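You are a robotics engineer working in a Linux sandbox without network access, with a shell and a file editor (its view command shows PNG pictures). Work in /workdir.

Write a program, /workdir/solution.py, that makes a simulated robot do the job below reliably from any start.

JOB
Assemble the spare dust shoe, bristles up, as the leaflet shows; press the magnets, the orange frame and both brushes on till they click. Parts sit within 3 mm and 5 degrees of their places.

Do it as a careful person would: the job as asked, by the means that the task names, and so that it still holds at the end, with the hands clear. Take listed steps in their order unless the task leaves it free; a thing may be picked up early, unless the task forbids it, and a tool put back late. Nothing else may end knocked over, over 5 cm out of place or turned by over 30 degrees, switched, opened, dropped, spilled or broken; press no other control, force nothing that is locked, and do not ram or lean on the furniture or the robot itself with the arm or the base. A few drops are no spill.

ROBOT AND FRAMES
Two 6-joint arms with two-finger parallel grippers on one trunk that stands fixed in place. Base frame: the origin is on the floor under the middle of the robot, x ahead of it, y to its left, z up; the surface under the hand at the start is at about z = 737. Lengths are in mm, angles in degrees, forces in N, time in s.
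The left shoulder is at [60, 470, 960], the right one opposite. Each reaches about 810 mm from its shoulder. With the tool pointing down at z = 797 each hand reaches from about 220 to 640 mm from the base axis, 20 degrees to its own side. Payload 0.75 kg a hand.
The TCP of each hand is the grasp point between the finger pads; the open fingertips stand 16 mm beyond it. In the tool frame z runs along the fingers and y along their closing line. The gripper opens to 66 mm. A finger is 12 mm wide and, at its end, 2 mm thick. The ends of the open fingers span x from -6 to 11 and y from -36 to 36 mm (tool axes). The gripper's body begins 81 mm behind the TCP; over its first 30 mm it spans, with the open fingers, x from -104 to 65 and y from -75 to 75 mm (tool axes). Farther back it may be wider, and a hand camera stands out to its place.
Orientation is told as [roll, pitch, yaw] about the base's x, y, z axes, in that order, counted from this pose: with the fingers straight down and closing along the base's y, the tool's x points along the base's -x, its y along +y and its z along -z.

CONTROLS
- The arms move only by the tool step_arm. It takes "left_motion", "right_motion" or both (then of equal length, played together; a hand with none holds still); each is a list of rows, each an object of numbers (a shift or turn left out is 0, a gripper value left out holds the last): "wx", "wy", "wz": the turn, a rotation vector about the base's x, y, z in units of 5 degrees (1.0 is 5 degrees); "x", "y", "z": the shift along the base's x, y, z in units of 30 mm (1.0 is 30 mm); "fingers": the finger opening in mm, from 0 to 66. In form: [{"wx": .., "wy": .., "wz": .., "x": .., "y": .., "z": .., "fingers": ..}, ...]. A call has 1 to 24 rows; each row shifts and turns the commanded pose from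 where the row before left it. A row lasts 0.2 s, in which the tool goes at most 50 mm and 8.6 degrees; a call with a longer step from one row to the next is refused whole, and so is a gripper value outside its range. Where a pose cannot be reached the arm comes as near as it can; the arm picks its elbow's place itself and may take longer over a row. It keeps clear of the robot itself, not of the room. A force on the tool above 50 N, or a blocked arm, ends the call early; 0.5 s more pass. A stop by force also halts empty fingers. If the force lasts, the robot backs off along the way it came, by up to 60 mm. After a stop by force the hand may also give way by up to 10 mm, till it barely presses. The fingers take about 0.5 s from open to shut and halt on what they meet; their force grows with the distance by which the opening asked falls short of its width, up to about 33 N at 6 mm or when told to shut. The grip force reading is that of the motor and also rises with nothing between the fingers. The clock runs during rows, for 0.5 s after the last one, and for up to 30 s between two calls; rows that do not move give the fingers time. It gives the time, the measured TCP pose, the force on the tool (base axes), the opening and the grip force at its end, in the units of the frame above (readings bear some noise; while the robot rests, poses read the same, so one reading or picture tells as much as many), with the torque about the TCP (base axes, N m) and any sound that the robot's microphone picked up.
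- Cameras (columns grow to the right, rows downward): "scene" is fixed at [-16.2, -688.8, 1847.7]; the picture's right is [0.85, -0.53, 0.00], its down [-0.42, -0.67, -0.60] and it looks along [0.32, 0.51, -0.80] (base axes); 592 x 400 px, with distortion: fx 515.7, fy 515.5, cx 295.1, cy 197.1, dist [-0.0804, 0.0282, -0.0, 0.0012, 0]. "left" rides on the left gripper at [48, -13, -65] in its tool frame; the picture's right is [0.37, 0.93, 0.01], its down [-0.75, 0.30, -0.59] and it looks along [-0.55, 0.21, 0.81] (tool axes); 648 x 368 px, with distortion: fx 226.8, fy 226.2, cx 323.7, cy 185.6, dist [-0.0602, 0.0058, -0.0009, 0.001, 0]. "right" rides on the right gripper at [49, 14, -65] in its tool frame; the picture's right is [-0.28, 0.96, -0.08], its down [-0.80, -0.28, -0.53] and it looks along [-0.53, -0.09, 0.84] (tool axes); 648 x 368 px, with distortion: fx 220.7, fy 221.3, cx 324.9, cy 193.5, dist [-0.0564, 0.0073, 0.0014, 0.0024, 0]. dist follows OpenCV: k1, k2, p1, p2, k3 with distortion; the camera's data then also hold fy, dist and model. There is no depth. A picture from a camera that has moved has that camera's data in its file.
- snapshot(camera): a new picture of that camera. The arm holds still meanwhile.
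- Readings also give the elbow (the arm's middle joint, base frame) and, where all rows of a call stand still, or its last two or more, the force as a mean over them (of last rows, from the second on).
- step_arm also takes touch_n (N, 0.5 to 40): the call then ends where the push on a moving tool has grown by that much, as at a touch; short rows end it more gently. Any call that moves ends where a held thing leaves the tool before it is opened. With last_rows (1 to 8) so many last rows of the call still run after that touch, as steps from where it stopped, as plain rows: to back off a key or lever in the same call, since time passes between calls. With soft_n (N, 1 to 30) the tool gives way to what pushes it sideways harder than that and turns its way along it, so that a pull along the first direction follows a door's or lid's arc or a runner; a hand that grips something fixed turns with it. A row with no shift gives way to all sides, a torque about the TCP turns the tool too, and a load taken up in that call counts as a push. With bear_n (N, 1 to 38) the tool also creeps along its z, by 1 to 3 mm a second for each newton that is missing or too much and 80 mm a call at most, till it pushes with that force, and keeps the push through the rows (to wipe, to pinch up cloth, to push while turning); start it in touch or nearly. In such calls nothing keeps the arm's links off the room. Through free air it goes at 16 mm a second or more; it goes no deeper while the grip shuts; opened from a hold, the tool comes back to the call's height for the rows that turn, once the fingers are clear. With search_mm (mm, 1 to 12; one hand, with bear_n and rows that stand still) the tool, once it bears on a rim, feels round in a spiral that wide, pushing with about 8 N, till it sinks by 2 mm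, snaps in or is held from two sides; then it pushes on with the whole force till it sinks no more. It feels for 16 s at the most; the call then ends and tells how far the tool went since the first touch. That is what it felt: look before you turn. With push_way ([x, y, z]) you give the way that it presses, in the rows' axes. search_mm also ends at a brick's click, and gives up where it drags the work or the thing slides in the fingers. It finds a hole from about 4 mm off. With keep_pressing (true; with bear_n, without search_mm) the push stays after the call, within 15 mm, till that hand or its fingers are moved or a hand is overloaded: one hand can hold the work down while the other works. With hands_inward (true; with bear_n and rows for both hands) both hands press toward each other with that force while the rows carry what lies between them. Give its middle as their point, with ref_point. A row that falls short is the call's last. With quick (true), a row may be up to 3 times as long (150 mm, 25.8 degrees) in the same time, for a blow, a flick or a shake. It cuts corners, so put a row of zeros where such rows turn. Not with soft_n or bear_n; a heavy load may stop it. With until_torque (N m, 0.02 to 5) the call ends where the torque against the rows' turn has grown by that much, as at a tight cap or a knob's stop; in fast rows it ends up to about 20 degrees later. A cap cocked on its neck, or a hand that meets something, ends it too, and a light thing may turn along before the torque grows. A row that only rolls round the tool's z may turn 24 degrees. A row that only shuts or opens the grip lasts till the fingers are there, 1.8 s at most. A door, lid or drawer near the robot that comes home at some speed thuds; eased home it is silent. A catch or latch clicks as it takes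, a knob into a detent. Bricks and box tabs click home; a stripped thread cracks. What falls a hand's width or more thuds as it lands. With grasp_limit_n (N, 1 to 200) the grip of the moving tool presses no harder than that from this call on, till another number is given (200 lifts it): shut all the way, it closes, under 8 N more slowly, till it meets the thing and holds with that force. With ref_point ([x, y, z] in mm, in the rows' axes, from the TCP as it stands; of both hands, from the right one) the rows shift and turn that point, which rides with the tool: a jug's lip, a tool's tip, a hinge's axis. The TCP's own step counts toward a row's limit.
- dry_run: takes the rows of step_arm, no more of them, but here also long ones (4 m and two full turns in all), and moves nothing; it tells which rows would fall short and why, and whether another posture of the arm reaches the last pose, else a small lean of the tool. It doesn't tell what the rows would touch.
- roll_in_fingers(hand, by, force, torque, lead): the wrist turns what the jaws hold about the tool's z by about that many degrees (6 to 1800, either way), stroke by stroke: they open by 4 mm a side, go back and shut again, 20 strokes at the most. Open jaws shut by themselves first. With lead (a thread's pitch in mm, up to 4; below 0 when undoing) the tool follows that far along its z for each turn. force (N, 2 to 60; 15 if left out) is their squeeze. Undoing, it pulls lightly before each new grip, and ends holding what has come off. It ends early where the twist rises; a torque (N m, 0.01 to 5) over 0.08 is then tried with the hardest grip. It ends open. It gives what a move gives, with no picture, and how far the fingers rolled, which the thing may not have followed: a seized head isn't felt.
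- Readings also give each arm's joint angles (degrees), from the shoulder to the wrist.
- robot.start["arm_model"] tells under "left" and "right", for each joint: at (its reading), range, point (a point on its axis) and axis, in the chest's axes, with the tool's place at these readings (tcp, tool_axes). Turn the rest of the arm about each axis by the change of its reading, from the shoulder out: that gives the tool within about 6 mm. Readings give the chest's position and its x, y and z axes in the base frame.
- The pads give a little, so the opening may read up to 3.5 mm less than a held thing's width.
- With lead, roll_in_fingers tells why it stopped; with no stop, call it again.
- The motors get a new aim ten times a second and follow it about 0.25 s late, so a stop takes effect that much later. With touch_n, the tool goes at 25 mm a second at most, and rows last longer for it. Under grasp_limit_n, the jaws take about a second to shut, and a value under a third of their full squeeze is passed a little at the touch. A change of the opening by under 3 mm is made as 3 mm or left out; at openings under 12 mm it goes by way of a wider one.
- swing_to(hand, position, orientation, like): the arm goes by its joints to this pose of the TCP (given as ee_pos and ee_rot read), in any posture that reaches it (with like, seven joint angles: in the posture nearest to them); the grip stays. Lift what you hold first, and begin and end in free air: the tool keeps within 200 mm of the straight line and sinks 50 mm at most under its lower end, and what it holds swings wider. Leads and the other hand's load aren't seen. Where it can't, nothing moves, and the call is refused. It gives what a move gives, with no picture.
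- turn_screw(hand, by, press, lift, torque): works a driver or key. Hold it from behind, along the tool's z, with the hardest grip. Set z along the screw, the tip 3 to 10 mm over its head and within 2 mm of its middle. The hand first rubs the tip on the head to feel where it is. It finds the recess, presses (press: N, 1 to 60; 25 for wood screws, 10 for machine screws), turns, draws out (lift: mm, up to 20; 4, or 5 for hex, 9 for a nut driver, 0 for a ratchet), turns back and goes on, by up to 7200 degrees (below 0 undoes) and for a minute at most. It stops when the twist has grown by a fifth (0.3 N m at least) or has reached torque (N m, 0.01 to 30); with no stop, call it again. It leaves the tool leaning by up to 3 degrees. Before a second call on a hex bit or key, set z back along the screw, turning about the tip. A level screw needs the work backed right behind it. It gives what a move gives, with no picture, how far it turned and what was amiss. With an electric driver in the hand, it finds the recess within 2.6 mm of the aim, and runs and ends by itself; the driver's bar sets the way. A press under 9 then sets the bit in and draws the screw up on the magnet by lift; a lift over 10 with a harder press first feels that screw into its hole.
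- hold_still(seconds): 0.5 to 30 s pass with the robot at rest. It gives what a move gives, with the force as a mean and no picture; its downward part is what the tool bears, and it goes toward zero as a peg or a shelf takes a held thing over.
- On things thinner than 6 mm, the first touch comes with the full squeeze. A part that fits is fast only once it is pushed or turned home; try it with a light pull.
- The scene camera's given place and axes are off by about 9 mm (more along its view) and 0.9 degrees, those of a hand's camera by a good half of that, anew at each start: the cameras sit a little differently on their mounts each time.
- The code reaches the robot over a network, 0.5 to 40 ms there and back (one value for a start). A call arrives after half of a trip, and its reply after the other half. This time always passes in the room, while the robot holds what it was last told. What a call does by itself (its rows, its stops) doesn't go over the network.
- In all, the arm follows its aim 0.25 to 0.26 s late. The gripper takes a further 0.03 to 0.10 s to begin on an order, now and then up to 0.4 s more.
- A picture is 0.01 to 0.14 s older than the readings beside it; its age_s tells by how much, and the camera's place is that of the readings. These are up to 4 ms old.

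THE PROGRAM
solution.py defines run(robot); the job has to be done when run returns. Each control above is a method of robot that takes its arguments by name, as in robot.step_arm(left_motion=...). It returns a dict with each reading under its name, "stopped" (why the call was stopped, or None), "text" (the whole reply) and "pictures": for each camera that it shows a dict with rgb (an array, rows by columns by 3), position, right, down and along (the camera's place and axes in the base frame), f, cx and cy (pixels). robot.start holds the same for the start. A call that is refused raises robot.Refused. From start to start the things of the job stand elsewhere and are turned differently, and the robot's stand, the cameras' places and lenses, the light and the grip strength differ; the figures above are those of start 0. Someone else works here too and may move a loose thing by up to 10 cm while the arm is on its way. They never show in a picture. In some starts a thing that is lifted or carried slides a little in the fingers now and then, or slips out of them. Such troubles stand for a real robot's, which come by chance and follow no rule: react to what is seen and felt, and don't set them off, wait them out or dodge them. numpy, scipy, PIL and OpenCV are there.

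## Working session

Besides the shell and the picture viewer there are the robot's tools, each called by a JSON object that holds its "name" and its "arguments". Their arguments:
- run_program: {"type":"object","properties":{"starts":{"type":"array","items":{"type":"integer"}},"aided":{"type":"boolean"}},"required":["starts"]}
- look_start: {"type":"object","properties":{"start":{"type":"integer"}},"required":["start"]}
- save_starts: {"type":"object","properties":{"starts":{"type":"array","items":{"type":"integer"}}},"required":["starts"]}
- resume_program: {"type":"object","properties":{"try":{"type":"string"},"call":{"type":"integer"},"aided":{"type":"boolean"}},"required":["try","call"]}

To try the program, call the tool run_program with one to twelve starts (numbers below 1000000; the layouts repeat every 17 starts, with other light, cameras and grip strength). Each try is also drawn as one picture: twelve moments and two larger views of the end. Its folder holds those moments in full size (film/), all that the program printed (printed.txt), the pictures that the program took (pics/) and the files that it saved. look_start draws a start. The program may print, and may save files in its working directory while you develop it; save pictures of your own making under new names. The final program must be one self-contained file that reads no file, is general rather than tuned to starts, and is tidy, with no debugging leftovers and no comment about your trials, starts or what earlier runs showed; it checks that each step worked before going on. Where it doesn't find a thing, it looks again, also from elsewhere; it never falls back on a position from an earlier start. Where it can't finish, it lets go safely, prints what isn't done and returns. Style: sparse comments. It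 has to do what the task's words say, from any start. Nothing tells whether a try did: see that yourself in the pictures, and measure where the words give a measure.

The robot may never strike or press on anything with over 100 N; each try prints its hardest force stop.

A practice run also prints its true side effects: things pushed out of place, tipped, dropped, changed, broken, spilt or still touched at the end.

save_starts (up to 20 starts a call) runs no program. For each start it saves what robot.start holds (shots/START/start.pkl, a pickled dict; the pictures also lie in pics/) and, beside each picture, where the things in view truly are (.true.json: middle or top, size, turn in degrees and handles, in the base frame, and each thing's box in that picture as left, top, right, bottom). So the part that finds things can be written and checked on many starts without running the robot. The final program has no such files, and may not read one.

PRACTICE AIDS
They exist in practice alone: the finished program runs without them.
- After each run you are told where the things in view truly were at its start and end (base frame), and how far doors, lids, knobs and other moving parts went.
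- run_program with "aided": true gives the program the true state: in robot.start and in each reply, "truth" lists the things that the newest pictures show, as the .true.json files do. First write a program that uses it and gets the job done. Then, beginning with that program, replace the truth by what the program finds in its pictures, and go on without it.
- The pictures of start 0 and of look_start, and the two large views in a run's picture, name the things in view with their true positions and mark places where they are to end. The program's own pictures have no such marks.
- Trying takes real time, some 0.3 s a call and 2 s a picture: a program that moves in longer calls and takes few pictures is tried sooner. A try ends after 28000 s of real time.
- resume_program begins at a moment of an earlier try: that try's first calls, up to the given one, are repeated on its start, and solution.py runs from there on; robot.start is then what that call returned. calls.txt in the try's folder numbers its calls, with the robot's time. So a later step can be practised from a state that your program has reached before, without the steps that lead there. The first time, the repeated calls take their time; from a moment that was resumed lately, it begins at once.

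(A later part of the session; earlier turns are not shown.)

```bash
cd /workdir && cat src/6_*.py src/7_*.py
```

```text
# ---------------------------------------------------------------- looking and moving

TABLE_GUESS = 740.0


class Changed(Failed):
    """The bench no longer looks as mapped."""


def cheapest(costs):
    return np.unravel_index(costs.argmin(), costs.shape)


def level_ways(arm, goal):
    """The stations of bent ways to a pose, along which the load turns about the upright."""
    start, point = arm.pose, apply(arm.load.pose, arm.load.middle)
    yaw = wrap(yaw_of(goal @ turn('z', np.pi / 2)) - yaw_of(start @ turn('z', np.pi / 2)))
    bends = range(-135, 136, 45)
    for swing, delay, x, y in itertools.product((yaw, yaw - np.copysign(2 * np.pi, yaw)), (0.5, 1, 2), bends, bends):
        rest = gap(start, twisted(goal, np.r_[0, 0, 0, 0, 0, -swing], point), point)
        poses = [twisted(shift(*np.sin(np.pi * share) * np.array([x, y, 0])) @ twisted(start, share * rest, point),
                         np.r_[0, 0, 0, 0, 0, swing * share ** delay], point) for share in (0.2, 0.4, 0.6, 0.8)]
        stations = arm.solve(np.array(poses))
        if in_range(stations, 2 * DEG).all():
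            yield stations


class Hands:
    """Both arms at the bench; one works while the other waits beside its shoulder."""

    def __init__(self, robot):
        self.robot = robot
        self.arms = [Arm(robot, 'left'), Arm(robot, 'right')]
        self.bench = Bench(TABLE_GUESS, 0.97)
        self.working, self.view, self.wary = None, None, True

    def working_first(self):
        return sorted(self.arms, key=lambda arm: arm is not self.working)

    def look(self, arm):
        arm.read(self.robot.hold_still(seconds=0.5))
        reply = self.robot.snapshot(camera=arm.side)
        arm.listen(reply)
        self.view = View(arm, reply['pictures'][arm.side])
        return self.view

    def costs(self, grips, poses, skipped, only=(True, True)):
        """By arm, pose and grip; a little chance keeps a second try from repeating the first."""
        costs = np.array([grips.costs(arm, poses, skipped, use) for arm, use in zip(self.arms, only)])
        return costs + RANDOM.uniform(0, 0.15, (2, 1, len(grips.poses)))

    def route(self, arm, stations, skyline):
        """The cost and the joint positions of a way through these stations, lifted over what stands there."""
        held = apply(arm.load.pose, arm.load.volume(8)) if arm.load else finger_edges(WIDE_OPEN)
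        skin = np.vstack([HAND_SKIN, finger_edges(arm.opening), finger_edges(0), held])
        pace = np.array([2.2, 2.2, 3, 6, 4, 8] if arm.load else [4, 4, 5, 8, 6, 8]) * DEG
        path = []
        for a, b in zip(stations, stations[1:]):
            count = int(np.abs((b - a) / pace).max() + 1.5)
            path += [a + (b - a) * (k + 1) / count for k in range(count)]
        tools = np.array([arm.pose_at(q) for q in path])
        lifts = maximum_filter1d(np.clip(22 - headroom(skyline, apply(tools, skin)), 0, None), 5)
        path = arm.solve(np.array([raised(arm.pose, lifts[0]), *raised(tools, lifts),
                                   *raised(tools[-1], np.arange(0, lifts[-1] + 1, 15)[::-1])]))
        slack = np.min([arm.joints - JOINT_LOW, JOINT_HIGH - arm.joints, np.zeros(6)], 0)
        if lifts.max() > 110 or not in_range(path, slack - 5 * DEG).all():
            return np.inf, path
        cost = lifts.max() + 6 * len(path)
        if arm.load:
            # A load is best carried low, level and over the free table.
            points = apply(raised(tools, lifts), held)
            tops = points[..., 2].max(1)
            beneath = on_map(np.where(self.bench.bare, skyline - self.bench.level, 50), points)
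            cost += (0.7 * (tops - tops.min()) + beneath.max(1) + beneath.mean(1)).sum()
        return cost, path

    def go(self, arm, goal):
        """Takes a hand through free air to a pose."""
        if self.working not in (None, arm):
            self.park(self.working)
        self.working = arm
        if arm.adrift:
            arm.take_aim()
        start, end = arm.joints, arm.solve(goal)
        ways = [[], [np.r_[q[0], np.array([5, 88, 0, 87]) * DEG, q[5]] for q in (start, end)]]
        ways += [[np.r_[(start + share * (end - start))[:5], q[5]] for q in (start, end)] for share in (0, 0.5, 1)]
        ways += list(level_ways(arm, goal)) if arm.load else []
        skyline = cv2.dilate(self.bench.skyline(), disc(18))
        cost, path = min((self.route(arm, [start, *way, end], skyline) for way in ways), key=lambda route: route[0])
        if not np.isfinite(cost):
            raise Failed(f'no free way for the {arm.side} hand')
        arm.follow(path, fingers=None if arm.load else WIDE_OPEN)

    def park(self, arm):
        self.working = None
        self.go(arm, shift(300, arm.shoulder[1], 1020) @ DOWN)
        self.working = None

    def overview(self, arm):
        y, yaw = (230, -15) if arm.side == 'left' else (-120, 15)
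        views = []
        for x, z, pitch in ((250, 980, 0), (370, 980, 0), (480, 950, -18)):
            self.go(arm, shift(x, y, z) @ turn('y', pitch * DEG) @ turn('z', yaw * DEG) @ DOWN)
            views.append(self.look(arm))
        return views

    def look_round(self, arm, target):
        """Views of a point from postures that differ in every joint."""
        views, sign = [], 1 if arm.side == 'left' else -1
        bearing = np.arctan2(*(target - arm.shoulder)[1::-1])
        postures = (400, 0, 0, 330), (540, -14, -70, 390), (540, 8, 60, 390), (545, 0, 150, 350)
        for reach, swing, spin, height in postures:
            wrist = apply(flat(*arm.shoulder[:2], target[2], bearing + sign * swing * DEG), [reach, 0, height])
            sight = (target - wrist) / norm(target - wrist)
            axis = np.cross(sight, UP)
            lean = pose(rot(axis / norm(axis) * np.arccos(-sight[2])), wrist + HAND * sight)
            goal = lean @ turn('z', bearing + sign * spin * DEG) @ DOWN
            if in_range(arm.solve(goal)):
                self.go(arm, goal)
                views.append(self.look(arm))
        return views

    def survey(self):
        """Calibrates both arms on the body and the frame; returns the views taken."""
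        marks = [self.bench.body, self.bench.frame]
        views, mounts, sightings = [], {}, []

        def note(new):
            views.extend(new)
            for view, part in itertools.product(new, marks):
                match = sighting(view, part, TABLE_GUESS)
                if match:
                    sightings.append((view, part, match))

        for arm in self.arms:
            self.park(arm)
        for arm in self.arms:
            new = self.overview(arm)
            information = find_mount(new).information
            mounts[arm] = arm.mount, np.linalg.cholesky(information).T
            tones = []
            for view in new:
                view.locate()
                tone, weight = view.plan(greyness(cv2.blur(view.rgb, (3, 3))), TABLE_GUESS)
                tones.append(tone[(weight > 0.1) & (np.abs(GRID - [420, 110]) < [110, 270]).all(-1)])
            arm.table_tone = np.median(np.concatenate(tones))
            note(new)
        target = np.mean([part.at(T).place for part in marks for _, T in candidates(views, part, TABLE_GUESS, 1)], 0)
        for arm in self.arms[::-1]:
            note(self.look_round(arm, target))
        self.bench = Bench(*calibrate(mounts, sightings, TABLE_GUESS))
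        for view in views:
            view.locate()
        return views

    def close_look(self, place, distance, views):
        """Adds to the views one of a place from near by and from a new side; False if no hand gets there."""
        mark = Part('mark', Magnet(), T=shift(*place[:2], max(place[2], self.bench.level + 10)))
        grips = Grips(self.bench, mark, wall_grips(0, 0, range(0, 180, 15), 0, 50), np.arange(-48, 49, 12))
        grips.poses = grips.poses @ shift(0, 0, -distance)
        costs = self.costs(grips, [mark.pose], [])[:, 0] + 1.5 * grips.lean
        for cost, arm in zip(costs, self.arms):
            sights = (grips.poses @ arm.mount)[:, None, :3, 3] * np.linspace(0.1, 1, 40)[:, None]
            cost += 2 * (headroom(cv2.dilate(self.bench.skyline(), disc(9)), mark.pose[:3, 3] + sights) < 0)
            cost += ramp(on_map(room_in(closed(self.bench.bare, 30)), place - 0.3 * sights[:, -1]), 30, 0)
            cost += sum(ramp(norm(mark.pose[:3, 3] + sights[:, -1] - view.eye), 90, 30) for view in views)
            cost += 0.3 * (arm is not self.working) + 5 * bool(arm.load)
        k, index = cheapest(costs)
        if not np.isfinite(costs[k, index]):
            return False
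        self.go(self.arms[k], mark.pose @ grips.poses[index])
        views.append(self.look(self.arms[k]))
        return True

    def confirm(self, part, T, views):
        """Looks closely whether a part lies near a pose; if so, it is placed there."""
        place, distance = part.at(self.bench.levelled(part, T)).place, 110 if part.shape.symmetry == 1 else 70
        return self.close_look(place, distance, views) and self.bench.identify(views, part, T)

    def blind_spot(self, views, near, avoided):
        """The place where the most table is yet to be seen, the nearer to a point the sooner."""
        bench = self.bench
        plans = [view.plan(view.colours['table'], bench.level) for view in views]
        unseen = ramp(np.max([(table > 0.7) * weight for table, weight in plans], 0), 1.0, 0.0)
        unseen *= closed(bench.bare, 24) * (bench.fixed < 60)
        for part in bench.others(None):
            unseen *= bench.footprint(part) > 3
        unseen = cv2.blur(unseen ** 3, (7, 7)) / (1 + (norm(GRID - near[:2]) / 120) ** 2)
        for place in avoided:
            unseen *= ~around(place, 50)
        return np.r_[GRID[cheapest(-unseen)], bench.level]

    def find(self, part, views, patience=0):
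        """Looks for a part where it was last, then where the views suggest, then where they showed nothing."""
        self.bench.place(part, None)
        if part.last is not None and (self.confirm(part, part.last, views) or self.bench.presume_on_seat(part)):
            return True
        near = np.mean([other.place for other in self.bench.others(None)], 0) if part.last is None else part.last[:3, 3]
        refuted, searched = [], []
        while True:
            guesses = [T for mark, T in self.bench.guesses(views, part)
                       if mark > 0.15 + 0.15 * sum(norm(part.at(T).place - place) < 15 for place in refuted)]
            if guesses and len(refuted) < 4 + len(searched):
                if self.confirm(part, guesses[0], views):
                    return True
                refuted.append(part.at(guesses[0]).place)
            elif len(searched) < patience:
                searched.append(self.blind_spot(views, near, searched))
                self.close_look(searched[-1], 130, views)
            else:
                return False

    def lay_out(self):
        """Calibrates, finds the kit and maps the table."""
        views = self.survey()
        bench = self.bench
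        for part in bench.parts:
            bench.place(part, next((T for mark, T in bench.guesses(views, part) if mark > 0.15), None))
        bench.chart(views)
        for part in bench.parts:
            self.find(part, views, 8)
        bench.chart(views)
        bench.revise(views)

    def look_over(self):
        return [view for arm in self.working_first() for view in self.overview(arm)]

    def take_stock(self):
        """Looks the whole bench over and finds what has moved; True if anything had."""
        bench, views = self.bench, self.look_over()
        doubtful = {part: part.pose for part in [bench.anchor, *bench.loose()] if part.pose is None or part.is_magnet
                    or Match(views, part, spread(0.7, 0.3, 0.1, 0.5), bench.others(part), radii=(1.5,)).share < 0.5}
        for part in doubtful:
            if not part.is_magnet:
                bench.place(part, None)
        for part in sorted(doubtful, key=lambda part: (part.is_magnet, doubtful[part] is None)):
            self.find(part, views)
        bench.revise(views)
        return any(T is None or part.pose is None or norm(part.at(T).place - part.place) > 8
                   for part, T in doubtful.items())


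# ---------------------------------------------------------------- handling

REGRIP_COST = 1.2
LEANING_REACH = 720.0
TIPPING_TURN = 80 * DEG


class Handling(Hands):
    """Picking parts up and putting them down."""

    def watch(self, arm, part=None, off=6.0):
        """Looks whether all is as mapped, and brings the load and one part up to date; True if that was seen."""
        view = self.look(arm)
        if arm.load:
            self.measure_load(view)
        seen = part is not None and self.bench.follow(view, part, off)
        change = self.wary and self.bench.surprise(view)
        if change:
            raise Changed(change)
        return seen

    def pick(self, arm, part, grips, index):
        bench, grip, width = self.bench, grips.poses[index], grips.width[index]
        round_part, planned, askew = part.shape.symmetry == np.inf, yaw_of(part.pose), bench.askew(part)

        def goal():
            return part.pose @ turn('z', (planned - yaw_of(part.pose)) * round_part) @ grip

        def check(off, needed):
            if not self.watch(arm, part, off) and needed or abs(wrap(yaw_of(part.pose) - planned)) > 25 * DEG:
                bench.place(part, None)
                raise Failed(f'the {part.name} is not where it was')

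        self.go(arm, raised(goal(), HOVER - 40) @ shift(0, 0, -40))
        check(6, not askew or part.shape.colour != 'metal')
        arm.line(raised(goal(), part.shape.height + 10 - apply(grip, TIP)[2]), fingers=width + 16)
        check(3, not askew and not isinstance(part.shape, (Brush, Collar, Grille)))
        arm.line(raised(goal(), 8))
        arm.settle(goal(), within=1.3)
        if gap(goal(), arm.pose, TIP)[2] < 5:
            arm.fingers(0)
        if abs(arm.opening - width + 1) > (2.2 if part.shape.colour == 'metal' and not askew else 6):
            bench.place(part, bench.levelled(part, part.pose))
            bench.place(part, None)
            self.release(arm, width)
            raise Failed(f'the fingers missed the {part.name}')
        held = inv(arm.pose) @ part.pose
        held[1, 3] -= apply(inv(arm.pose) @ goal(), TIP)[1]
        arm.load, arm.load_width, arm.load_view, arm.slipped = part.at(held), arm.opening, None, False
        bench.place(part, None)
        if part.shape.colour != 'metal':
            self.measure_load(self.look(arm), not askew)
        arm.line(raised(arm.pose, CARRY))
        self.feel_load(arm)

    def held_part(self, arm):
        return next(part for part in self.bench.parts if part.name == arm.load.name)

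    def feel_load(self, arm):
        part = self.held_part(arm)
        part.last = arm.pose @ arm.load.pose
        if arm.slipped or arm.opening < arm.load_width - max(3.5, 0.4 * arm.load_width):
            arm.load, arm.slipped = None, False
            raise Failed(f'the {part.name} slipped out')

    def measure_load(self, view, on_table=False):
        """Updates how the load sits in the fingers, where it shows beside them."""
        arm, brush = view.arm, isinstance(view.arm.load.shape, Brush)
        self.feel_load(arm)
        if arm.load.shape.colour == 'metal':
            return
        held = drift(arm.load_view, view, arm.load) if brush and arm.load_view else None
        load = view.load[0] if held is None else arm.load.at(view.tool @ held)
        axes, point = np.kron(np.eye(2), view.tool[:3, :3]), apply(inv(load.pose) @ view.tool, TIP)

        def fitted(slide, radii):
            doubt = np.diag(np.square([slide, 0.5, slide, 1 * DEG, 2 * slide * DEG, 2 * DEG]))
            return Match([view], load, axes @ doubt @ axes.T, point=point, radii=radii)

        if held is None:
            match, enough, wide = fitted(0.5, (4, 2.5, 1.5)), 0.35 if brush and on_table else 0.55, (12, 8, 5, 2.5, 1.5)
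            if match.share < 0.7:
                wider = ([Match([view], load, spread(0.8, 0.3, 0.3, 3), point=point, radii=wide)] if on_table
                         else [fitted(3, wide), fitted(5, (25, 18, *wide))])
                match = max(match, *wider, key=lambda other: other.share + 0.15 * (other is match))
        else:
            as_it_is = Match([view], load, spread(0.2, 0.2, 0.3, 0.3), point=point, radii=(2.5, 1.5))
            match, enough = fitted(0.7, (14, 10, 7, 4, 2.5, 1.5)), max(0.82, as_it_is.share + 0.15)
        if match.share > enough and match.count > 12:
            held = inv(view.tool) @ match.pose
        arm.load_view = view if on_table or held is not None else None
        if held is not None:
            arm.load.pose = held

    def release(self, arm, width, height=HOVER):
        arm.load = None
        arm.fingers(width + 12)
        arm.line(raised(arm.pose, height))

    def put(self, arm, place):
        part = self.held_part(arm)
        self.go(arm, raised(place @ inv(arm.load.pose), CARRY))
        self.watch(arm)
        goal = place @ inv(arm.load.pose)
        arm.line(raised(goal, 8))
        arm.line(raised(goal, -0.7), pace=3, free=False)
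        self.feel_load(arm)
        part.shape = arm.load.shape
        self.bench.place(part, place)
        self.release(arm, arm.load_width + 4)

    def set_down(self, arm):
        """Puts what a hand holds on a near piece of the table that it sees to be free."""
        view = self.look(arm)
        table, weight = view.plan(view.colours['table'], self.bench.level)
        spots = self.bench.spots(arm.load, 900, (table > 0.5) | (weight < 0.1))
        grips = Grips(self.bench, arm.load, [(0, 0, 0, 0, arm.load_width)], [0])
        grips.poses[:] = inv(arm.load.pose)
        costs = (grips.costs(arm, raised(spots, 4), [])[:, 0] + 3 * self.bench.detour(view.load[0], spots)
                 + 2 * (on_map(weight, apply(spots, arm.load.middle)) < 0.1))
        if not np.isfinite(costs.min(initial=np.inf)):
            raise Failed(f'no place to set the {arm.load.name} down')
        self.put(arm, spots[costs.argmin()])

    def relocate(self, part, spots, extra, limit=np.inf):
        """Moves a part to the cheapest of these spots; False if none comes under the limit."""
        grips = Grips(self.bench, part, leans=range(-54, 55, 9)) if part.is_magnet else Grips(self.bench, part)
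        beneath = self.bench.shoe if self.bench.askew(part) else []
        taking = self.costs(grips, [part.pose], [part])
        if not np.isfinite(taking.min()):
            taking = self.costs(grips, [part.pose], [part, *beneath])
        costs = (taking + 1.5 * grips.lean + grips.strain + self.costs(grips, spots, [part], np.isfinite(taking))
                 + np.reshape(extra, (-1, 1)))
        if not costs.min(initial=np.inf) < limit:
            return False
        k, spot, index = cheapest(np.where(costs < limit, costs, np.inf) + self.bench.detour(part, spots)[:, None])
        self.pick(self.arms[k], part, grips, index)
        self.put(self.arms[k], spots[spot])
        return True

    def set_aside(self, part, region=True):
        """Moves a part to a region of the table, if it can be near the arm that works on the shoe."""
        spots = self.bench.spots(part, 400, region)
        shoulder = min((arm.shoulder for arm in self.arms), key=lambda point: norm(point - self.bench.body.last[:3, 3]))
        return self.relocate(part, spots, 1.5 * ramp(norm((apply(spots, part.middle) - shoulder)[:, :2]), 500, 720))

    def make_room(self, part):
        """Moves away the neighbour that is most in the way; the body only while little is fitted to it."""
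        bench = self.bench
        distance = bench.footprint(part)
        movable = bench.loose() + [bench.body] * (len(bench.shoe) <= 3)
        nearness = {other: distance[bench.footprint(other) < 3].min() - other.shape.height / 2
                    for other in movable if other.name != part.name and other.pose is not None}
        for reach, other in itertools.product((70, 120), sorted(nearness, key=nearness.get)):
            if nearness[other] < reach and self.set_aside(other, distance > reach - 15 + other.shape.height):
                return
        raise Failed(f'the hands cannot get at the {part.name}')

    def fetch(self, part, grips, using):
        """Picks a part up with a grip that suits its use (costs by arm and grip) and returns which.

        Where that is not to be had, it shifts the part or a neighbour instead and returns None.
        """
        direct = self.costs(grips, [part.pose], [part])[:, 0] + using
        if direct.min() > using.min() + REGRIP_COST:
            within_reach = around(self.arms[cheapest(using)[0]].shoulder, LEANING_REACH + part.middle[0])
            spots = self.bench.spots(part, 600, within_reach)
            later = (self.costs(grips, spots, [part], using < using.min() + 2.5) + using[:, None]).min((0, 2))
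            usable = np.isfinite(later)
            if self.relocate(part, spots[usable], later[usable] + REGRIP_COST, direct.min()):
                return None
        if not np.isfinite(direct.min()):
            return self.make_room(part)
        k, index = cheapest(direct)
        self.pick(self.arms[k], part, grips, index)
        return k, index

    def stand(self, magnet, next_grips, next_use):
        """Takes a lying magnet with the hand leaning one way and sets it upright leaning the other."""
        grips = Grips(self.bench, magnet, magnet.shape.grips[:1], (-44, -39, -34, 34, 39, 44))
        ahead = np.sign(grips.poses[:, 0, 2])
        grips.poses = shift(-2.5 * ahead, 0, 0) @ grips.poses
        upright = Part(magnet.name, Magnet(), magnet.scale)
        spots = self.bench.spots(upright, 600)
        costs = np.full((2, len(spots), len(ahead)), np.inf)
        turns = {}
        for sign in (1, -1):
            turns[sign] = shift(0, 0, 8.3 * magnet.scale) @ turn('y', sign * TIPPING_TURN) @ shift(*-magnet.middle)
            costs = np.minimum(costs, self.costs(grips, spots @ turns[sign], [magnet], [ahead == sign] * 2))
        onward = self.costs(next_grips, spots, [magnet], next_use < next_use.min() + 0.5) + next_use[:, None]
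        costs += (np.minimum(onward.min((0, 2)) - next_use.min(), 2.5) + self.bench.detour(magnet, spots))[:, None]
        costs += 0.5 * (grips.poses[:, 2, 0] < 0)
        if not np.isfinite(costs.min()):
            raise Failed(f'no place to stand the {magnet.name}')
        taken = self.fetch(magnet, grips, costs.min(1))
        if taken:
            k, index = taken
            arm = self.arms[k]
            arm.load = upright.at(arm.load.pose @ inv(turns[ahead[index]]))
            self.put(arm, spots[costs[k, :, index].argmin()])
```

```bash
cd /workdir && cat src/8_*.py src/2_*.py
```

```text
# ---------------------------------------------------------------- the job

PECK = 4.5
OFFSETS = np.mgrid[-5.2:5.3:0.4, -3.6:3.7:0.4].reshape(2, -1).T
PRESS_FORCES = (8, 17, 24, 30, 35, 40)


def next_aim(pecks):
    """The offset, in the tool's level axes, that most likely meets the seat after these pecks (offset, height)."""
    def meets(offsets):
        return np.exp(-(norm(offsets) / 1.15) ** 4)

    belief = 1 / (1 + norm(OFFSETS / [1.8, 1.3]) ** 2) ** 2
    for offset, height in pecks:
        if height > max(height for _, height in pecks) - 2.5:
            belief = belief * (1 - 0.8 * meets(OFFSETS - offset))
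    return OFFSETS[(meets(OFFSETS[:, None] - OFFSETS) @ belief).argmax()]


class Job(Handling):

    @property
    def latched(self):
        """How many parts are clicked home: a pop is one coming loose again."""
        return sum(arm.clicks - arm.pops for arm in self.arms)

    def clicked(self, part):
        """Whether this part and each one fitted before it is latched."""
        return self.latched > sum(other.shape.clicks for other in self.bench.shoe[1:] if other is not part)

    def seek(self, part):
        bench, views = self.bench, self.look_over()
        if self.find(part, views, 8):
            return bench.revise(views)
        if part.is_magnet and part.last is not None:
            self.make_room(part.at(bench.levelled(part, part.last)))
        elif part.last is not None:
            # It may have gone along with the body.
            part.last = bench.body.last @ part.seat
        raise Failed(f'the {part.name} is not to be found')

    def lay_ready(self, part):
        """Sees to it that a part is found and lies flat on the table."""
        if part.pose is None:
            self.seek(part)
        if self.bench.askew(part) and not self.set_aside(part):
            self.make_room(part)
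            raise Failed(f'the {part.name} lies askew')

    def awkwardness(self, poses):
        """How hard it is to work on the shoe from straight above, at each of these poses."""
        bench = self.bench
        ends = apply(poses, np.array([[-47, 0, 0], [126, 0, 0], [46, 45, 0], [46, -45, 0]]) * bench.scale)
        tall, low = (on_map(room_in(bench.fixed < height), ends).min(1) for height in (70, 1))
        costs = []
        for arm in self.arms:
            reach = norm((ends - arm.shoulder)[..., :2])
            fetching = sum(ramp(norm((part.place - arm.shoulder)[:2]), 570, 700) for part in bench.others(bench.body))
            costs.append(1.5 * ramp(reach.max(1), 510, 570) + 9 * ramp(reach.max(1), 570, 690)
                         + 3 * ramp(reach.min(1), 280, 200) + 0.3 * fetching)
        return np.min(costs, 0) + 4 * ramp(tall, 115, 60) + ramp(low, 90, 30)

    def place_body(self):
        """Brings the body within easy reach of one arm, clearing a place for it if need be."""
        bench, body = self.bench, self.bench.body
        for part in [body, *bench.loose()]:
            self.lay_ready(part)
        burdens = {part: 1.5 if part is bench.frame else 0.9 for part in bench.loose()}
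        points = body.volume(10)
        for _ in range(8):
            spots = bench.spots(body, 3000, skipped=bench.parts)
            blocked = {part: on_map(bench.footprint(part), apply(spots, points[points[:, 2] < 1])).min(1) < 24
                       for part in burdens}
            clearing = sum(blocked[part] * burdens[part] for part in burdens)
            costs = self.awkwardness(spots) + clearing + REGRIP_COST
            if costs.min(initial=np.inf) >= self.awkwardness(body.pose[None])[0]:
                return
            best = costs.argmin()
            blocker = next((part for part in burdens if blocked[part][best]), None)
            if blocker:
                if not self.set_aside(blocker, bench.footprint(body.at(spots[best])) > 25):
                    burdens[blocker] = 20
            else:
                good = np.nonzero((clearing == 0) & (costs < costs[best] + 1))[0][:200]
                if not self.relocate(body, spots[good], 2 * costs[good]):
                    self.make_room(body)

    def blindness(self, arm, part, grip):
        """How badly the camera would see a part held like this over its seat, and the shoe beneath."""
        bench, view = self.bench, View(arm, self.robot.start['pictures'][arm.side])
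        held = part.at(raised(bench.body.pose @ part.seat, CARRY))
        view.joints, view.opening, view.load = arm.solve(held.pose @ grip), part.shape.band, [held]
        view.locate()
        return (vagueness(view, held, spread(2, 0.7, 1, 3))
                + 1.5 * vagueness(view, bench.anchor, spread(2, 0.1, 0.1, 2), bench.others(bench.anchor)))

    def ways_to_fit(self, part):
        """The grips for fitting a part, its equivalent seats, and the costs by arm, seat and grip."""
        bench, shape = self.bench, Magnet() if part.is_magnet else part.shape
        grips = Grips(bench, Part(part.name, shape, part.scale), shape.fitting_grips)
        seats = part.seat @ turn('z', np.arange(1 if shape.symmetry == 1 else 8) * 45 * DEG)
        leaning = grips.lean * (3 if isinstance(shape, (Frame, Collar)) else 9)
        costs = self.costs(grips, bench.body.pose @ seats, [part, *bench.shoe]) + leaning + grips.strain
        if shape.symmetry == 1:
            for k, seat, index in zip(*np.nonzero(np.isfinite(costs))):
                costs[k, seat, index] += 0.7 * self.blindness(self.arms[k], part, grips.poses[index])
        return grips, seats, costs

    def watch_shoe(self, arm, seen):
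        """A second look at the shoe, which must show in this one if it did not before."""
        if not self.watch(arm, self.bench.body, 3 if seen else 8) and not seen:
            self.bench.place(self.bench.body, None)
            raise Failed('the shoe is not where it was')
        return True

    def peck(self, arm, part, target, point, away):
        """Lowers the load a little past a pose; True if a point of it sinks in."""
        def depth():
            return gap(arm.pose, target, point)[2]

        arm.approach(twisted(target, arm.settle(raised(target, 4), point, away=away), point), PECK, away)
        if part in self.bench.brushes and depth() < 3.5 and not self.clicked(part):
            arm.circle(raised(target, -PECK), (1.5, 2.8))
        if 1.2 < depth() < 3:
            arm.line(raised(arm.pose, -3), pace=2, free=False)
        return depth() > 3 or self.clicked(part)

    def rides_on_pegs(self, arm, part):
        """Whether a brush, instead of going down, has tipped in the fingers."""
        if part not in self.bench.brushes or self.clicked(part):
            return False
        self.measure_load(self.look(arm))
        return tilt_of(arm.pose @ arm.load.pose) > 3.3 * DEG and not self.clicked(part)

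    def insert(self, arm, part, seat):
        """Feels the held part into its seat, pushes it down and lets go."""
        bench, shape = self.bench, part.shape
        away = -4 * getattr(shape, 'opens', 0) * bench.body.pose[:3, 0] * (bench.brushes[0] in bench.shoe)
        entry, pecks, felt = shape.entry * part.scale, [], 0.0

        def goal(height):
            return raised(bench.body.pose @ seat @ inv(arm.load.pose), entry + felt + height)

        self.go(arm, shift(*2 * away) @ goal(CARRY + 6))
        seen, missed, first = self.watch(arm, bench.body), None, arm.load.pose
        for _ in range(14):
            arm.line(shift(*1.5 * away) @ goal(16))
            seen = self.watch_shoe(arm, seen)
            if shape.symmetry == 1 and (arm.load_view is None or norm(gap(first, arm.load.pose)[3:]) > 13 * DEG):
                raise Failed(f'the {part.name} has shifted in the fingers')
            point = apply(arm.load.pose, [SOCKETS[0, 0] * part.scale * (shape.symmetry == 1), 0, 0])
            axes = turn('z', yaw_of(goal(0)))[:2, :2]
            if missed is not None:
                # A miss may drag the shoe along, so it counts from where the shoe is now.
                reached = gap(goal(0), missed, point)
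                pecks.append((reached[:2] @ axes, reached[2] + felt))
                felt = max(felt, reached[2] + felt - 0.3)
            if self.peck(arm, part, shift(*axes @ next_aim(pecks), 0) @ goal(0), point, away):
                arm.line(raised(arm.pose, gap(arm.pose, goal(-entry - 1), point)[2]), pace=3, free=False)
                arm.bear(8)
                arm.bear(0)
                if not self.rides_on_pegs(arm, part):
                    bench.join(part)
                    return self.release(arm, arm.load_width)
            missed = arm.pose
        arm.line(shift(*away) @ goal(CARRY))
        raise Failed(f'the {part.name} does not go in')

    def way_to_press(self, part, spots):
        """The arm, its pose in the part's frame and its opening."""
        bench = self.bench
        if part.is_magnet and bench.frame in bench.shoe:
            # Only an edge of the fingertips gets into the frame's eye.
            grips = Grips(bench, part, spots, (-24, -16, 16, 24), margin=0)
            uphill = grips.poses[:, :2, 0] * np.sign(grips.poses[:, 2:3, 0])
            grips.poses = shift(*3.5 * uphill.T, 0) @ grips.poses
            fingers = apply(part.pose @ grips.poses, finger_edges(0))
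            cramped = sum(4 * ramp(brush.distance(fingers).min(1), 3, -9)
                          for brush in bench.brushes if brush in bench.shoe)
        else:
            grips, cramped = Grips(bench, part, spots, np.arange(-30, 31, 6), margin=0), 0
        costs = self.costs(grips, [part.pose], [part, *bench.shoe])[:, 0] + 4 * grips.lean + cramped
        k, index = cheapest(costs)
        if not np.isfinite(costs[k, index]):
            raise Failed(f'no hand can press the {part.name}')
        return self.arms[k], grips.poses[index], min(grips.width[index], WIDE_OPEN)

    def press(self, part, spots):
        """Presses on a fitted part until it clicks; returns how high above its seat it was felt."""
        shape, before = part.shape, self.latched
        arm, grip, opening = self.way_to_press(part, spots)
        self.go(arm, raised(part.pose @ grip, HOVER))
        seen = self.watch(arm, part, 8)
        if seen and part in self.bench.brushes and not self.bench.on_pegs(self.view, part):
            return -np.inf
        arm.fingers(opening)
        arm.line(raised(part.pose @ grip, 14))
        self.watch_shoe(arm, seen)
        goal = part.pose @ grip

        def height():
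            return gap(goal, arm.pose, TIP)[2]

        try:
            aimed = twisted(goal, arm.settle(raised(goal, 5), within=1.0), TIP)
            arm.approach(aimed, 3)
            for depth in np.arange(3, shape.give + 7, 3):
                if height() > 2 - depth:
                    break
                arm.line(raised(goal, -depth - 3), free=False)
            else:
                return -np.inf
            for force in PRESS_FORCES if shape.clicks else PRESS_FORCES[:1]:
                if self.clicked(part) or part.is_magnet and self.latched > before or height() < -shape.give - 4:
                    break
                arm.bear(force)
            return height()
        finally:
            arm.bear(0)
            if shape.give:
                arm.fingers(arm.opening - 16)
            arm.line(raised(goal, HOVER))

    def press_home(self, part):
        """Presses a part, and again those that may have popped loose; True once all is home."""
        if not part.shape.clicks:
            return any(-2 < self.press(part, part.shape.presses[0]) < 2.8 for _ in range(2))
        for spots in part.shape.presses:
            if not self.clicked(part) and self.press(part, spots) < -part.shape.give and part in self.bench.brushes:
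                break
            for other in self.bench.shoe[1:-1]:
                if other.shape.clicks and any(arm.pops for arm in self.arms) and not self.clicked(part):
                    self.press(other, other.shape.presses[0])
        return self.clicked(part)

    def mount(self, part):
        """Gets a part into its seat, after whatever standing up, regripping or clearing that takes."""
        for _ in range(8):
            grips, seats, costs = self.ways_to_fit(part)
            if not np.isfinite(costs.min()):
                self.make_room(self.bench.body)
            elif isinstance(part.shape, LyingMagnet):
                self.stand(part, grips, costs.min(1))
            elif taken := self.fetch(part, grips, costs.min(1)):
                k, index = taken
                planned = seats[costs[k, :, index].argmin()] @ grips.poses[index] @ self.arms[k].load.pose
                return self.insert(self.arms[k], part, seats[np.abs(wrap(yaw_of(seats) - yaw_of(planned))).argmin()])
        raise Failed(f'no way to take the {part.name}')

    def fit(self, part):
        bench = self.bench
        if bench.anchor.pose is None:
            self.seek(bench.anchor)
        if part not in bench.shoe:
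            if len(bench.shoe) <= 2:
                self.place_body()
            self.lay_ready(part)
            self.mount(part)
        if not self.press_home(part):
            bench.shoe.remove(part)
            bench.place(part, None)
            raise Failed(f'the {part.name} is not home')

    def withdraw(self):
        """Lifts the working hand and sets down what it holds."""
        arm, self.wary = self.working, False
        if arm is None:
            return
        if arm.load:
            with suppress(Failed):
                self.feel_load(arm)
        if arm.load and not self.clicked(None):
            arm.line(raised(arm.pose, 20))
            self.set_down(arm)
        else:
            self.release(arm, arm.opening, np.clip(self.bench.level + 100 - apply(arm.pose, TIP)[2], 1, HOVER))

    def persist(self, part):
        """Fits a part, taking stock and trying again after each mishap."""
        trouble, self.wary = None, True
        for _ in range(10):
            try:
                if trouble:
                    self.withdraw()
                    if part not in self.bench.shoe and self.clicked(part):
                        self.bench.join(part)
                    self.wary = self.take_stock() or not isinstance(trouble, Changed)
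                return self.fit(part)
            except Failed as failure:
                trouble = failure
                print(f'Trying again: {trouble}.')
        self.withdraw()
        raise trouble

    def finish(self):
        """Lets go of anything still held, once it rests on something, and takes both hands clear."""
        for arm in self.working_first():
            try:
                if arm.load:
                    points = apply(arm.pose @ arm.load.pose, arm.load.volume(4))
                    arm.line(raised(arm.pose, -headroom(self.bench.skyline(), points)), pace=4, free=False)
                    self.release(arm, arm.opening)
                self.park(arm)
            except (Failed, self.robot.Refused) as trouble:
                print(f'The {arm.side} hand is not clear: {trouble}.')


def run(robot):
    job, done = Job(robot), 0
    try:
        job.lay_out()
        for part in job.bench.steps:
            job.persist(part)
            done += 1
        print('The dust shoe is assembled.')
    except (Failed, robot.Refused) as trouble:
        missing = ', '.join(part.name for part in job.bench.steps[done:])
        print(f'Stopped: {trouble}. Not fitted: {missing}.')
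    job.finish()
# ---------------------------------------------------------------- arms

DOWN = turn('y', np.pi)
TIP = np.array([3.5, 0.0, 16.0])
WIDE_OPEN = 66.0
UPPER_ARM, FOREARM, HAND = np.array([59.55, 0.0, 300.0]), 300.0, 199.74
JOINT_LOW = np.array([-170, -60, 36, -100, 14, -170]) * DEG
JOINT_HIGH = np.array([170, 65, 155, 100, 121, 170]) * DEG
DEAD_BAND = np.array([0.27, 0.80, 0.52, 0.12, 0.14, 0.30]) * DEG
JITTER = np.array([0.08, 0.13, 0.15, 0.10, 0.16, 0.20]) * DEG
SAG = np.array([0.0, -1.3, -0.5, 0.0, 0.1, 0.0]) * DEG
RUN_UP = np.array([0.3, 0.0, 0.4, 0.25, 0.0, 0.7]) * DEG
STIFFNESS = np.array([110.0, 240.0, 230.0, 40.0, 100.0, 25.0]) * 1000


def forward(shoulder, q):
    """Tool pose, joint axes and points on them."""
    R1 = rot([0, 0, q[0]])
    R2 = R1 @ rot([0, q[1], 0])
    R3 = R2 @ rot([0, q[2], 0])
    R4 = R3 @ rot([0, 0, q[3]])
    R6 = R4 @ rot([0, q[4], 0]) @ rot([0, 0, q[5]])
    elbow = shoulder + R2 @ UPPER_ARM
    wrist = elbow + FOREARM * R3[:, 2]
    axes = np.array([UP, R1[:, 1], R1[:, 1], R3[:, 2], R4[:, 1], R6[:, 2]])
    return pose(R6, wrist + HAND * R6[:, 2]), axes, np.array([shoulder, shoulder, elbow, wrist, wrist, wrist])


def backward(shoulder, T):
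    """Joint angles for one tool pose or many; out of reach, the elbow comes out straight."""
    wrist = T[..., :3, 3] - HAND * T[..., :3, 2] - shoulder
    upper, crook = norm(UPPER_ARM), np.arctan2(UPPER_ARM[0], UPPER_ARM[2])
    bend = np.arccos(np.clip((norm(wrist) ** 2 - upper ** 2 - FOREARM ** 2) / (2 * upper * FOREARM), -1, 1))
    waist = np.arctan2(wrist[..., 1], wrist[..., 0])
    lean = (np.arctan2(norm(wrist[..., :2]), wrist[..., 2]) - crook
            - np.arctan2(FOREARM * np.sin(bend), upper + FOREARM * np.cos(bend)))
    M = turn('y', -(lean + bend + crook)) @ turn('z', -waist) @ T
    return np.stack([waist, lean, bend + crook, np.arctan2(M[..., 1, 2], M[..., 0, 2]),
                     np.arccos(np.clip(M[..., 2, 2], -1, 1)), np.arctan2(M[..., 2, 1], -M[..., 2, 0])], -1)


def in_range(q, margin=0.0):
    return ((q > JOINT_LOW + margin) & (q < JOINT_HIGH - margin)).all(-1)


def camera_pose(picture):
    U, _, V = np.linalg.svd(np.array([picture['right'], picture['down'], picture['along']], float).T)
    return pose(U @ V, picture['position'])


class Arm:
    """One arm, steered joint by joint so that sag and friction can be allowed for."""

    def __init__(self, robot, side):
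        self.robot, self.side = robot, side
        start = robot.start
        self.told_shoulder = np.round(start['chest position']) + start['arm_model'][side]['point'][1]
        self.shoulder = self.told_shoulder
        self.signs = np.array([-1, 1, 1, -1, 1, -1] if side == 'left' else [1] * 6)
        self.offsets = np.zeros(6)
        self.clicks = self.pops = 0
        self.load, self.load_width, self.load_view, self.slipped = None, 0.0, None, False
        self.table_tone = 0.0
        self.read(start)
        self.mount = inv(self.pose) @ camera_pose(start['pictures'][side])
        self.start_afresh()

    def start_afresh(self):
        """Takes the robot to be aiming at where the arm rests."""
        self.lead = np.c_[SAG, DEAD_BAND]
        self.doubt = np.array([np.diag([0.5 * DEG, 0.15 * band + 0.02 * DEG]) ** 2 for band in DEAD_BAND])
        self.heading = np.zeros(6)
        self.aim, self.adrift = self.aim_for(self.joints, 0), True

    def take_aim(self):
        """Sets the robot's aim outright, as rows only shift it."""
        T = forward(self.told_shoulder, self.aim)[0]
        angles = Rotation.from_matrix(T[:3, :3] @ DOWN[:3, :3].T).as_euler('xyz', degrees=True)
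        with suppress(self.robot.Refused):
            self.read(self.robot.swing_to(hand=self.side, position=T[:3, 3].tolist(), orientation=angles.tolist(),
                                          like=np.insert(self.aim * self.signs / DEG, 2, 0).tolist()))
            self.adrift = False

    def read(self, reply):
        def value(name):
            return np.array(reply[f'{self.side}_{name}'], float)

        q = value('joint angles')[[0, 1, 3, 4, 5, 6]] * self.signs * DEG
        told = pose(Rotation.from_euler('xyz', value('ee_rot') * DEG).as_matrix() @ DOWN[:3, :3], value('ee_pos'))
        T, axes, points = forward(self.told_shoulder, q)
        weight = 1 / np.repeat([0.12, 0.06 * DEG], 3)
        J = np.c_[np.cross(axes, T[:3, 3] - points), axes].T * weight[:, None]
        self.joints = q + np.linalg.solve(J.T @ J + np.eye(6) / (0.03 * DEG) ** 2, J.T @ (gap(T, told) * weight))
        self.opening = float(value('opening'))
        self.force, self.torque = value('contact_force'), value('ft_torque') * 1000
        self.listen(reply)

    def listen(self, reply):
        self.slipped |= 'left the tool' in reply['text']
        heard = ' '.join(line for line in reply['text'].splitlines() if line.startswith('heard'))
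        self.clicks += heard.count('snap') + heard.count('click')
        self.pops += heard.count('pop')

    def pose_at(self, q):
        return forward(self.shoulder, q + self.offsets)[0]

    @property
    def pose(self):
        return self.pose_at(self.joints)

    def solve(self, T):
        return backward(self.shoulder, T) - self.offsets

    def jacobian(self, point):
        T, axes, points = forward(self.shoulder, self.joints + self.offsets)
        return np.c_[np.cross(axes, apply(T, point) - points), axes].T

    def play(self, aims, fingers=None, rest=1):
        """Sends joint aims as rows."""
        rows, last = [], forward(self.shoulder, self.aim)[0]
        for aim in aims:
            T = forward(self.shoulder, aim)[0]
            step = gap(last, T)
            count = int(max(norm(step[:3]) / 48, norm(step[3:]) / (8.3 * DEG))) + 1
            step = step / count / np.repeat([30, 5 * DEG], 3)
            rows += [dict(zip(('x', 'y', 'z', 'wx', 'wy', 'wz'), map(float, step))) for _ in range(count)]
            last, self.aim = T, aim
        rows += [{'x': 0.0} for _ in range(rest)]
        if fingers is not None:
            rows[0]['fingers'] = float(np.clip(fingers, 0, WIDE_OPEN))
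        for first in range(0, len(rows), 24):
            reply = self.robot.step_arm(**{f'{self.side}_motion': rows[first:first + 24]})
            self.read(reply)
            if reply['stopped'] or 'out of reach' in reply['text']:
                self.start_afresh()
                raise Failed(f'the {self.side} hand ' + ('lost its hold' if self.slipped else 'was stopped'))

    def aim_for(self, q, heading):
        """The aim that brings the joints to rest at q when they come from the given side."""
        return q + (self.lead[:, 0] + heading * self.lead[:, 1]) * self.weight_on(q)

    @staticmethod
    def weight_on(q):
        reach = 306 * np.sin(q[1] + 0.196) + FOREARM * np.sin(q[1] + q[2])
        return np.array([1, 0.2 + 0.8 * reach / 540, 1, 1, 1, 1])

    def follow(self, path, free=True, fingers=None):
        """Runs through joint positions; in free air it learns how far each joint trails its aim."""
        aims, before, last = [], self.joints, self.joints.copy()
        moved, turning = np.zeros(6, bool), before
        for q in path:
            moving = np.abs(q - last) > 0.03 * DEG
            turning = np.where(moving & (np.sign(q - last) != self.heading), last, turning)
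            self.heading[moving], last[moving] = np.sign(q - last)[moving], q[moving]
            moved |= moving
            aims.append(np.where(moved, self.aim_for(last, self.heading), self.aim))
        self.play(aims, fingers)
        self.doubt += np.diag([1, 0.01]) * (0.02 * DEG + 0.006 * np.abs(self.joints - before)[:5].max()) ** 2
        error = (self.aim - self.aim_for(self.joints, self.heading)) / self.weight_on(self.joints)
        slid = (self.joints - turning) * self.heading > 0.2 * DEG
        for j in np.nonzero(free & moved & (slid | (error * self.heading > 0)))[0]:
            way = np.array([1, self.heading[j]])
            gain = self.doubt[j] @ way / (way @ self.doubt[j] @ way + JITTER[j] ** 2)
            self.lead[j] += gain * np.clip(error[j], -DEG, DEG)
            self.doubt[j] -= np.outer(gain, way @ self.doubt[j])

    def line(self, goal, pace=12.0, free=True, fingers=None):
        """Moves the fingertips straight to a pose, pace mm a row."""
        start, twist = self.pose, gap(self.pose, goal, TIP)
        count = int(max(norm(twist[:3]) / pace, norm(twist[3:]) / (0.4 * pace * DEG))) + 1
        path = self.solve(np.array([twisted(start, twist * (k + 1) / count, TIP) for k in range(count)]))
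        if not in_range(path, -8 * DEG).all():
            raise Failed(f'the {self.side} arm does not reach')
        lead = self.lead.copy()
        self.follow(path, free, fingers)
        if free and twist[2] < 0 and gap(goal, self.pose, TIP)[2] > 12:
            self.lead = lead
            raise Failed(f'the {self.side} hand met something')

    def approach(self, goal, depth=0.0, away=ORIGIN):
        """Comes down to a pose, every joint sliding in from the same side each time, and goes on by depth."""
        path = self.solve(raised(goal, np.r_[6, 10, 10, 6, 3, np.linspace(0, -depth, 3 if depth else 1)]))
        run = self.solve(shift(*away) @ raised(goal, 10)) - path[4]
        run = np.where(run < -0.02 * DEG, np.minimum(run, -RUN_UP), np.maximum(run, RUN_UP))
        path[1:4] = path[4] + np.outer([1, 1, 0.45], run)
        self.follow(path, free=False)

    def settle(self, goal, point=TIP, within=0.8, tries=4, away=ORIGIN):
        """Approaches until a point of the tool is in place; returns the twist to add to such a goal."""
        trim = np.zeros(6)
        for attempt in range(tries):
            self.approach(twisted(goal, trim, point), away=away)
            error = gap(self.pose, goal, point)
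            trim += np.clip(error, -3, 3) / (1.2 + 0.6 * attempt)
            if norm(error[:2]) < within and abs(error[2]) < 1.1:
                break
        return trim

    def circle(self, middle, radii):
        """Moves round a pose in level circles."""
        angles = np.arange(10) * 36 * DEG
        x, y = np.outer(radii, np.cos(angles)).ravel(), np.outer(radii, np.sin(angles)).ravel()
        self.follow(self.solve(shift(np.r_[x, 0], np.r_[y, 0], 0) @ middle), free=False)

    def bear(self, force, point=TIP):
        """Pushes straight down with this force from where the tool stands."""
        torque = self.jacobian(point)[2] * -force
        heading = np.clip(torque / 1500, -1, 1)
        aim = self.aim_for(self.joints, heading) + torque / STIFFNESS
        self.heading = np.where(np.abs(heading) > 0.5, np.sign(heading), self.heading)
        self.play([(self.aim + aim) / 2, aim], rest=2)

    def fingers(self, opening):
        self.play([], opening, rest=3)
```

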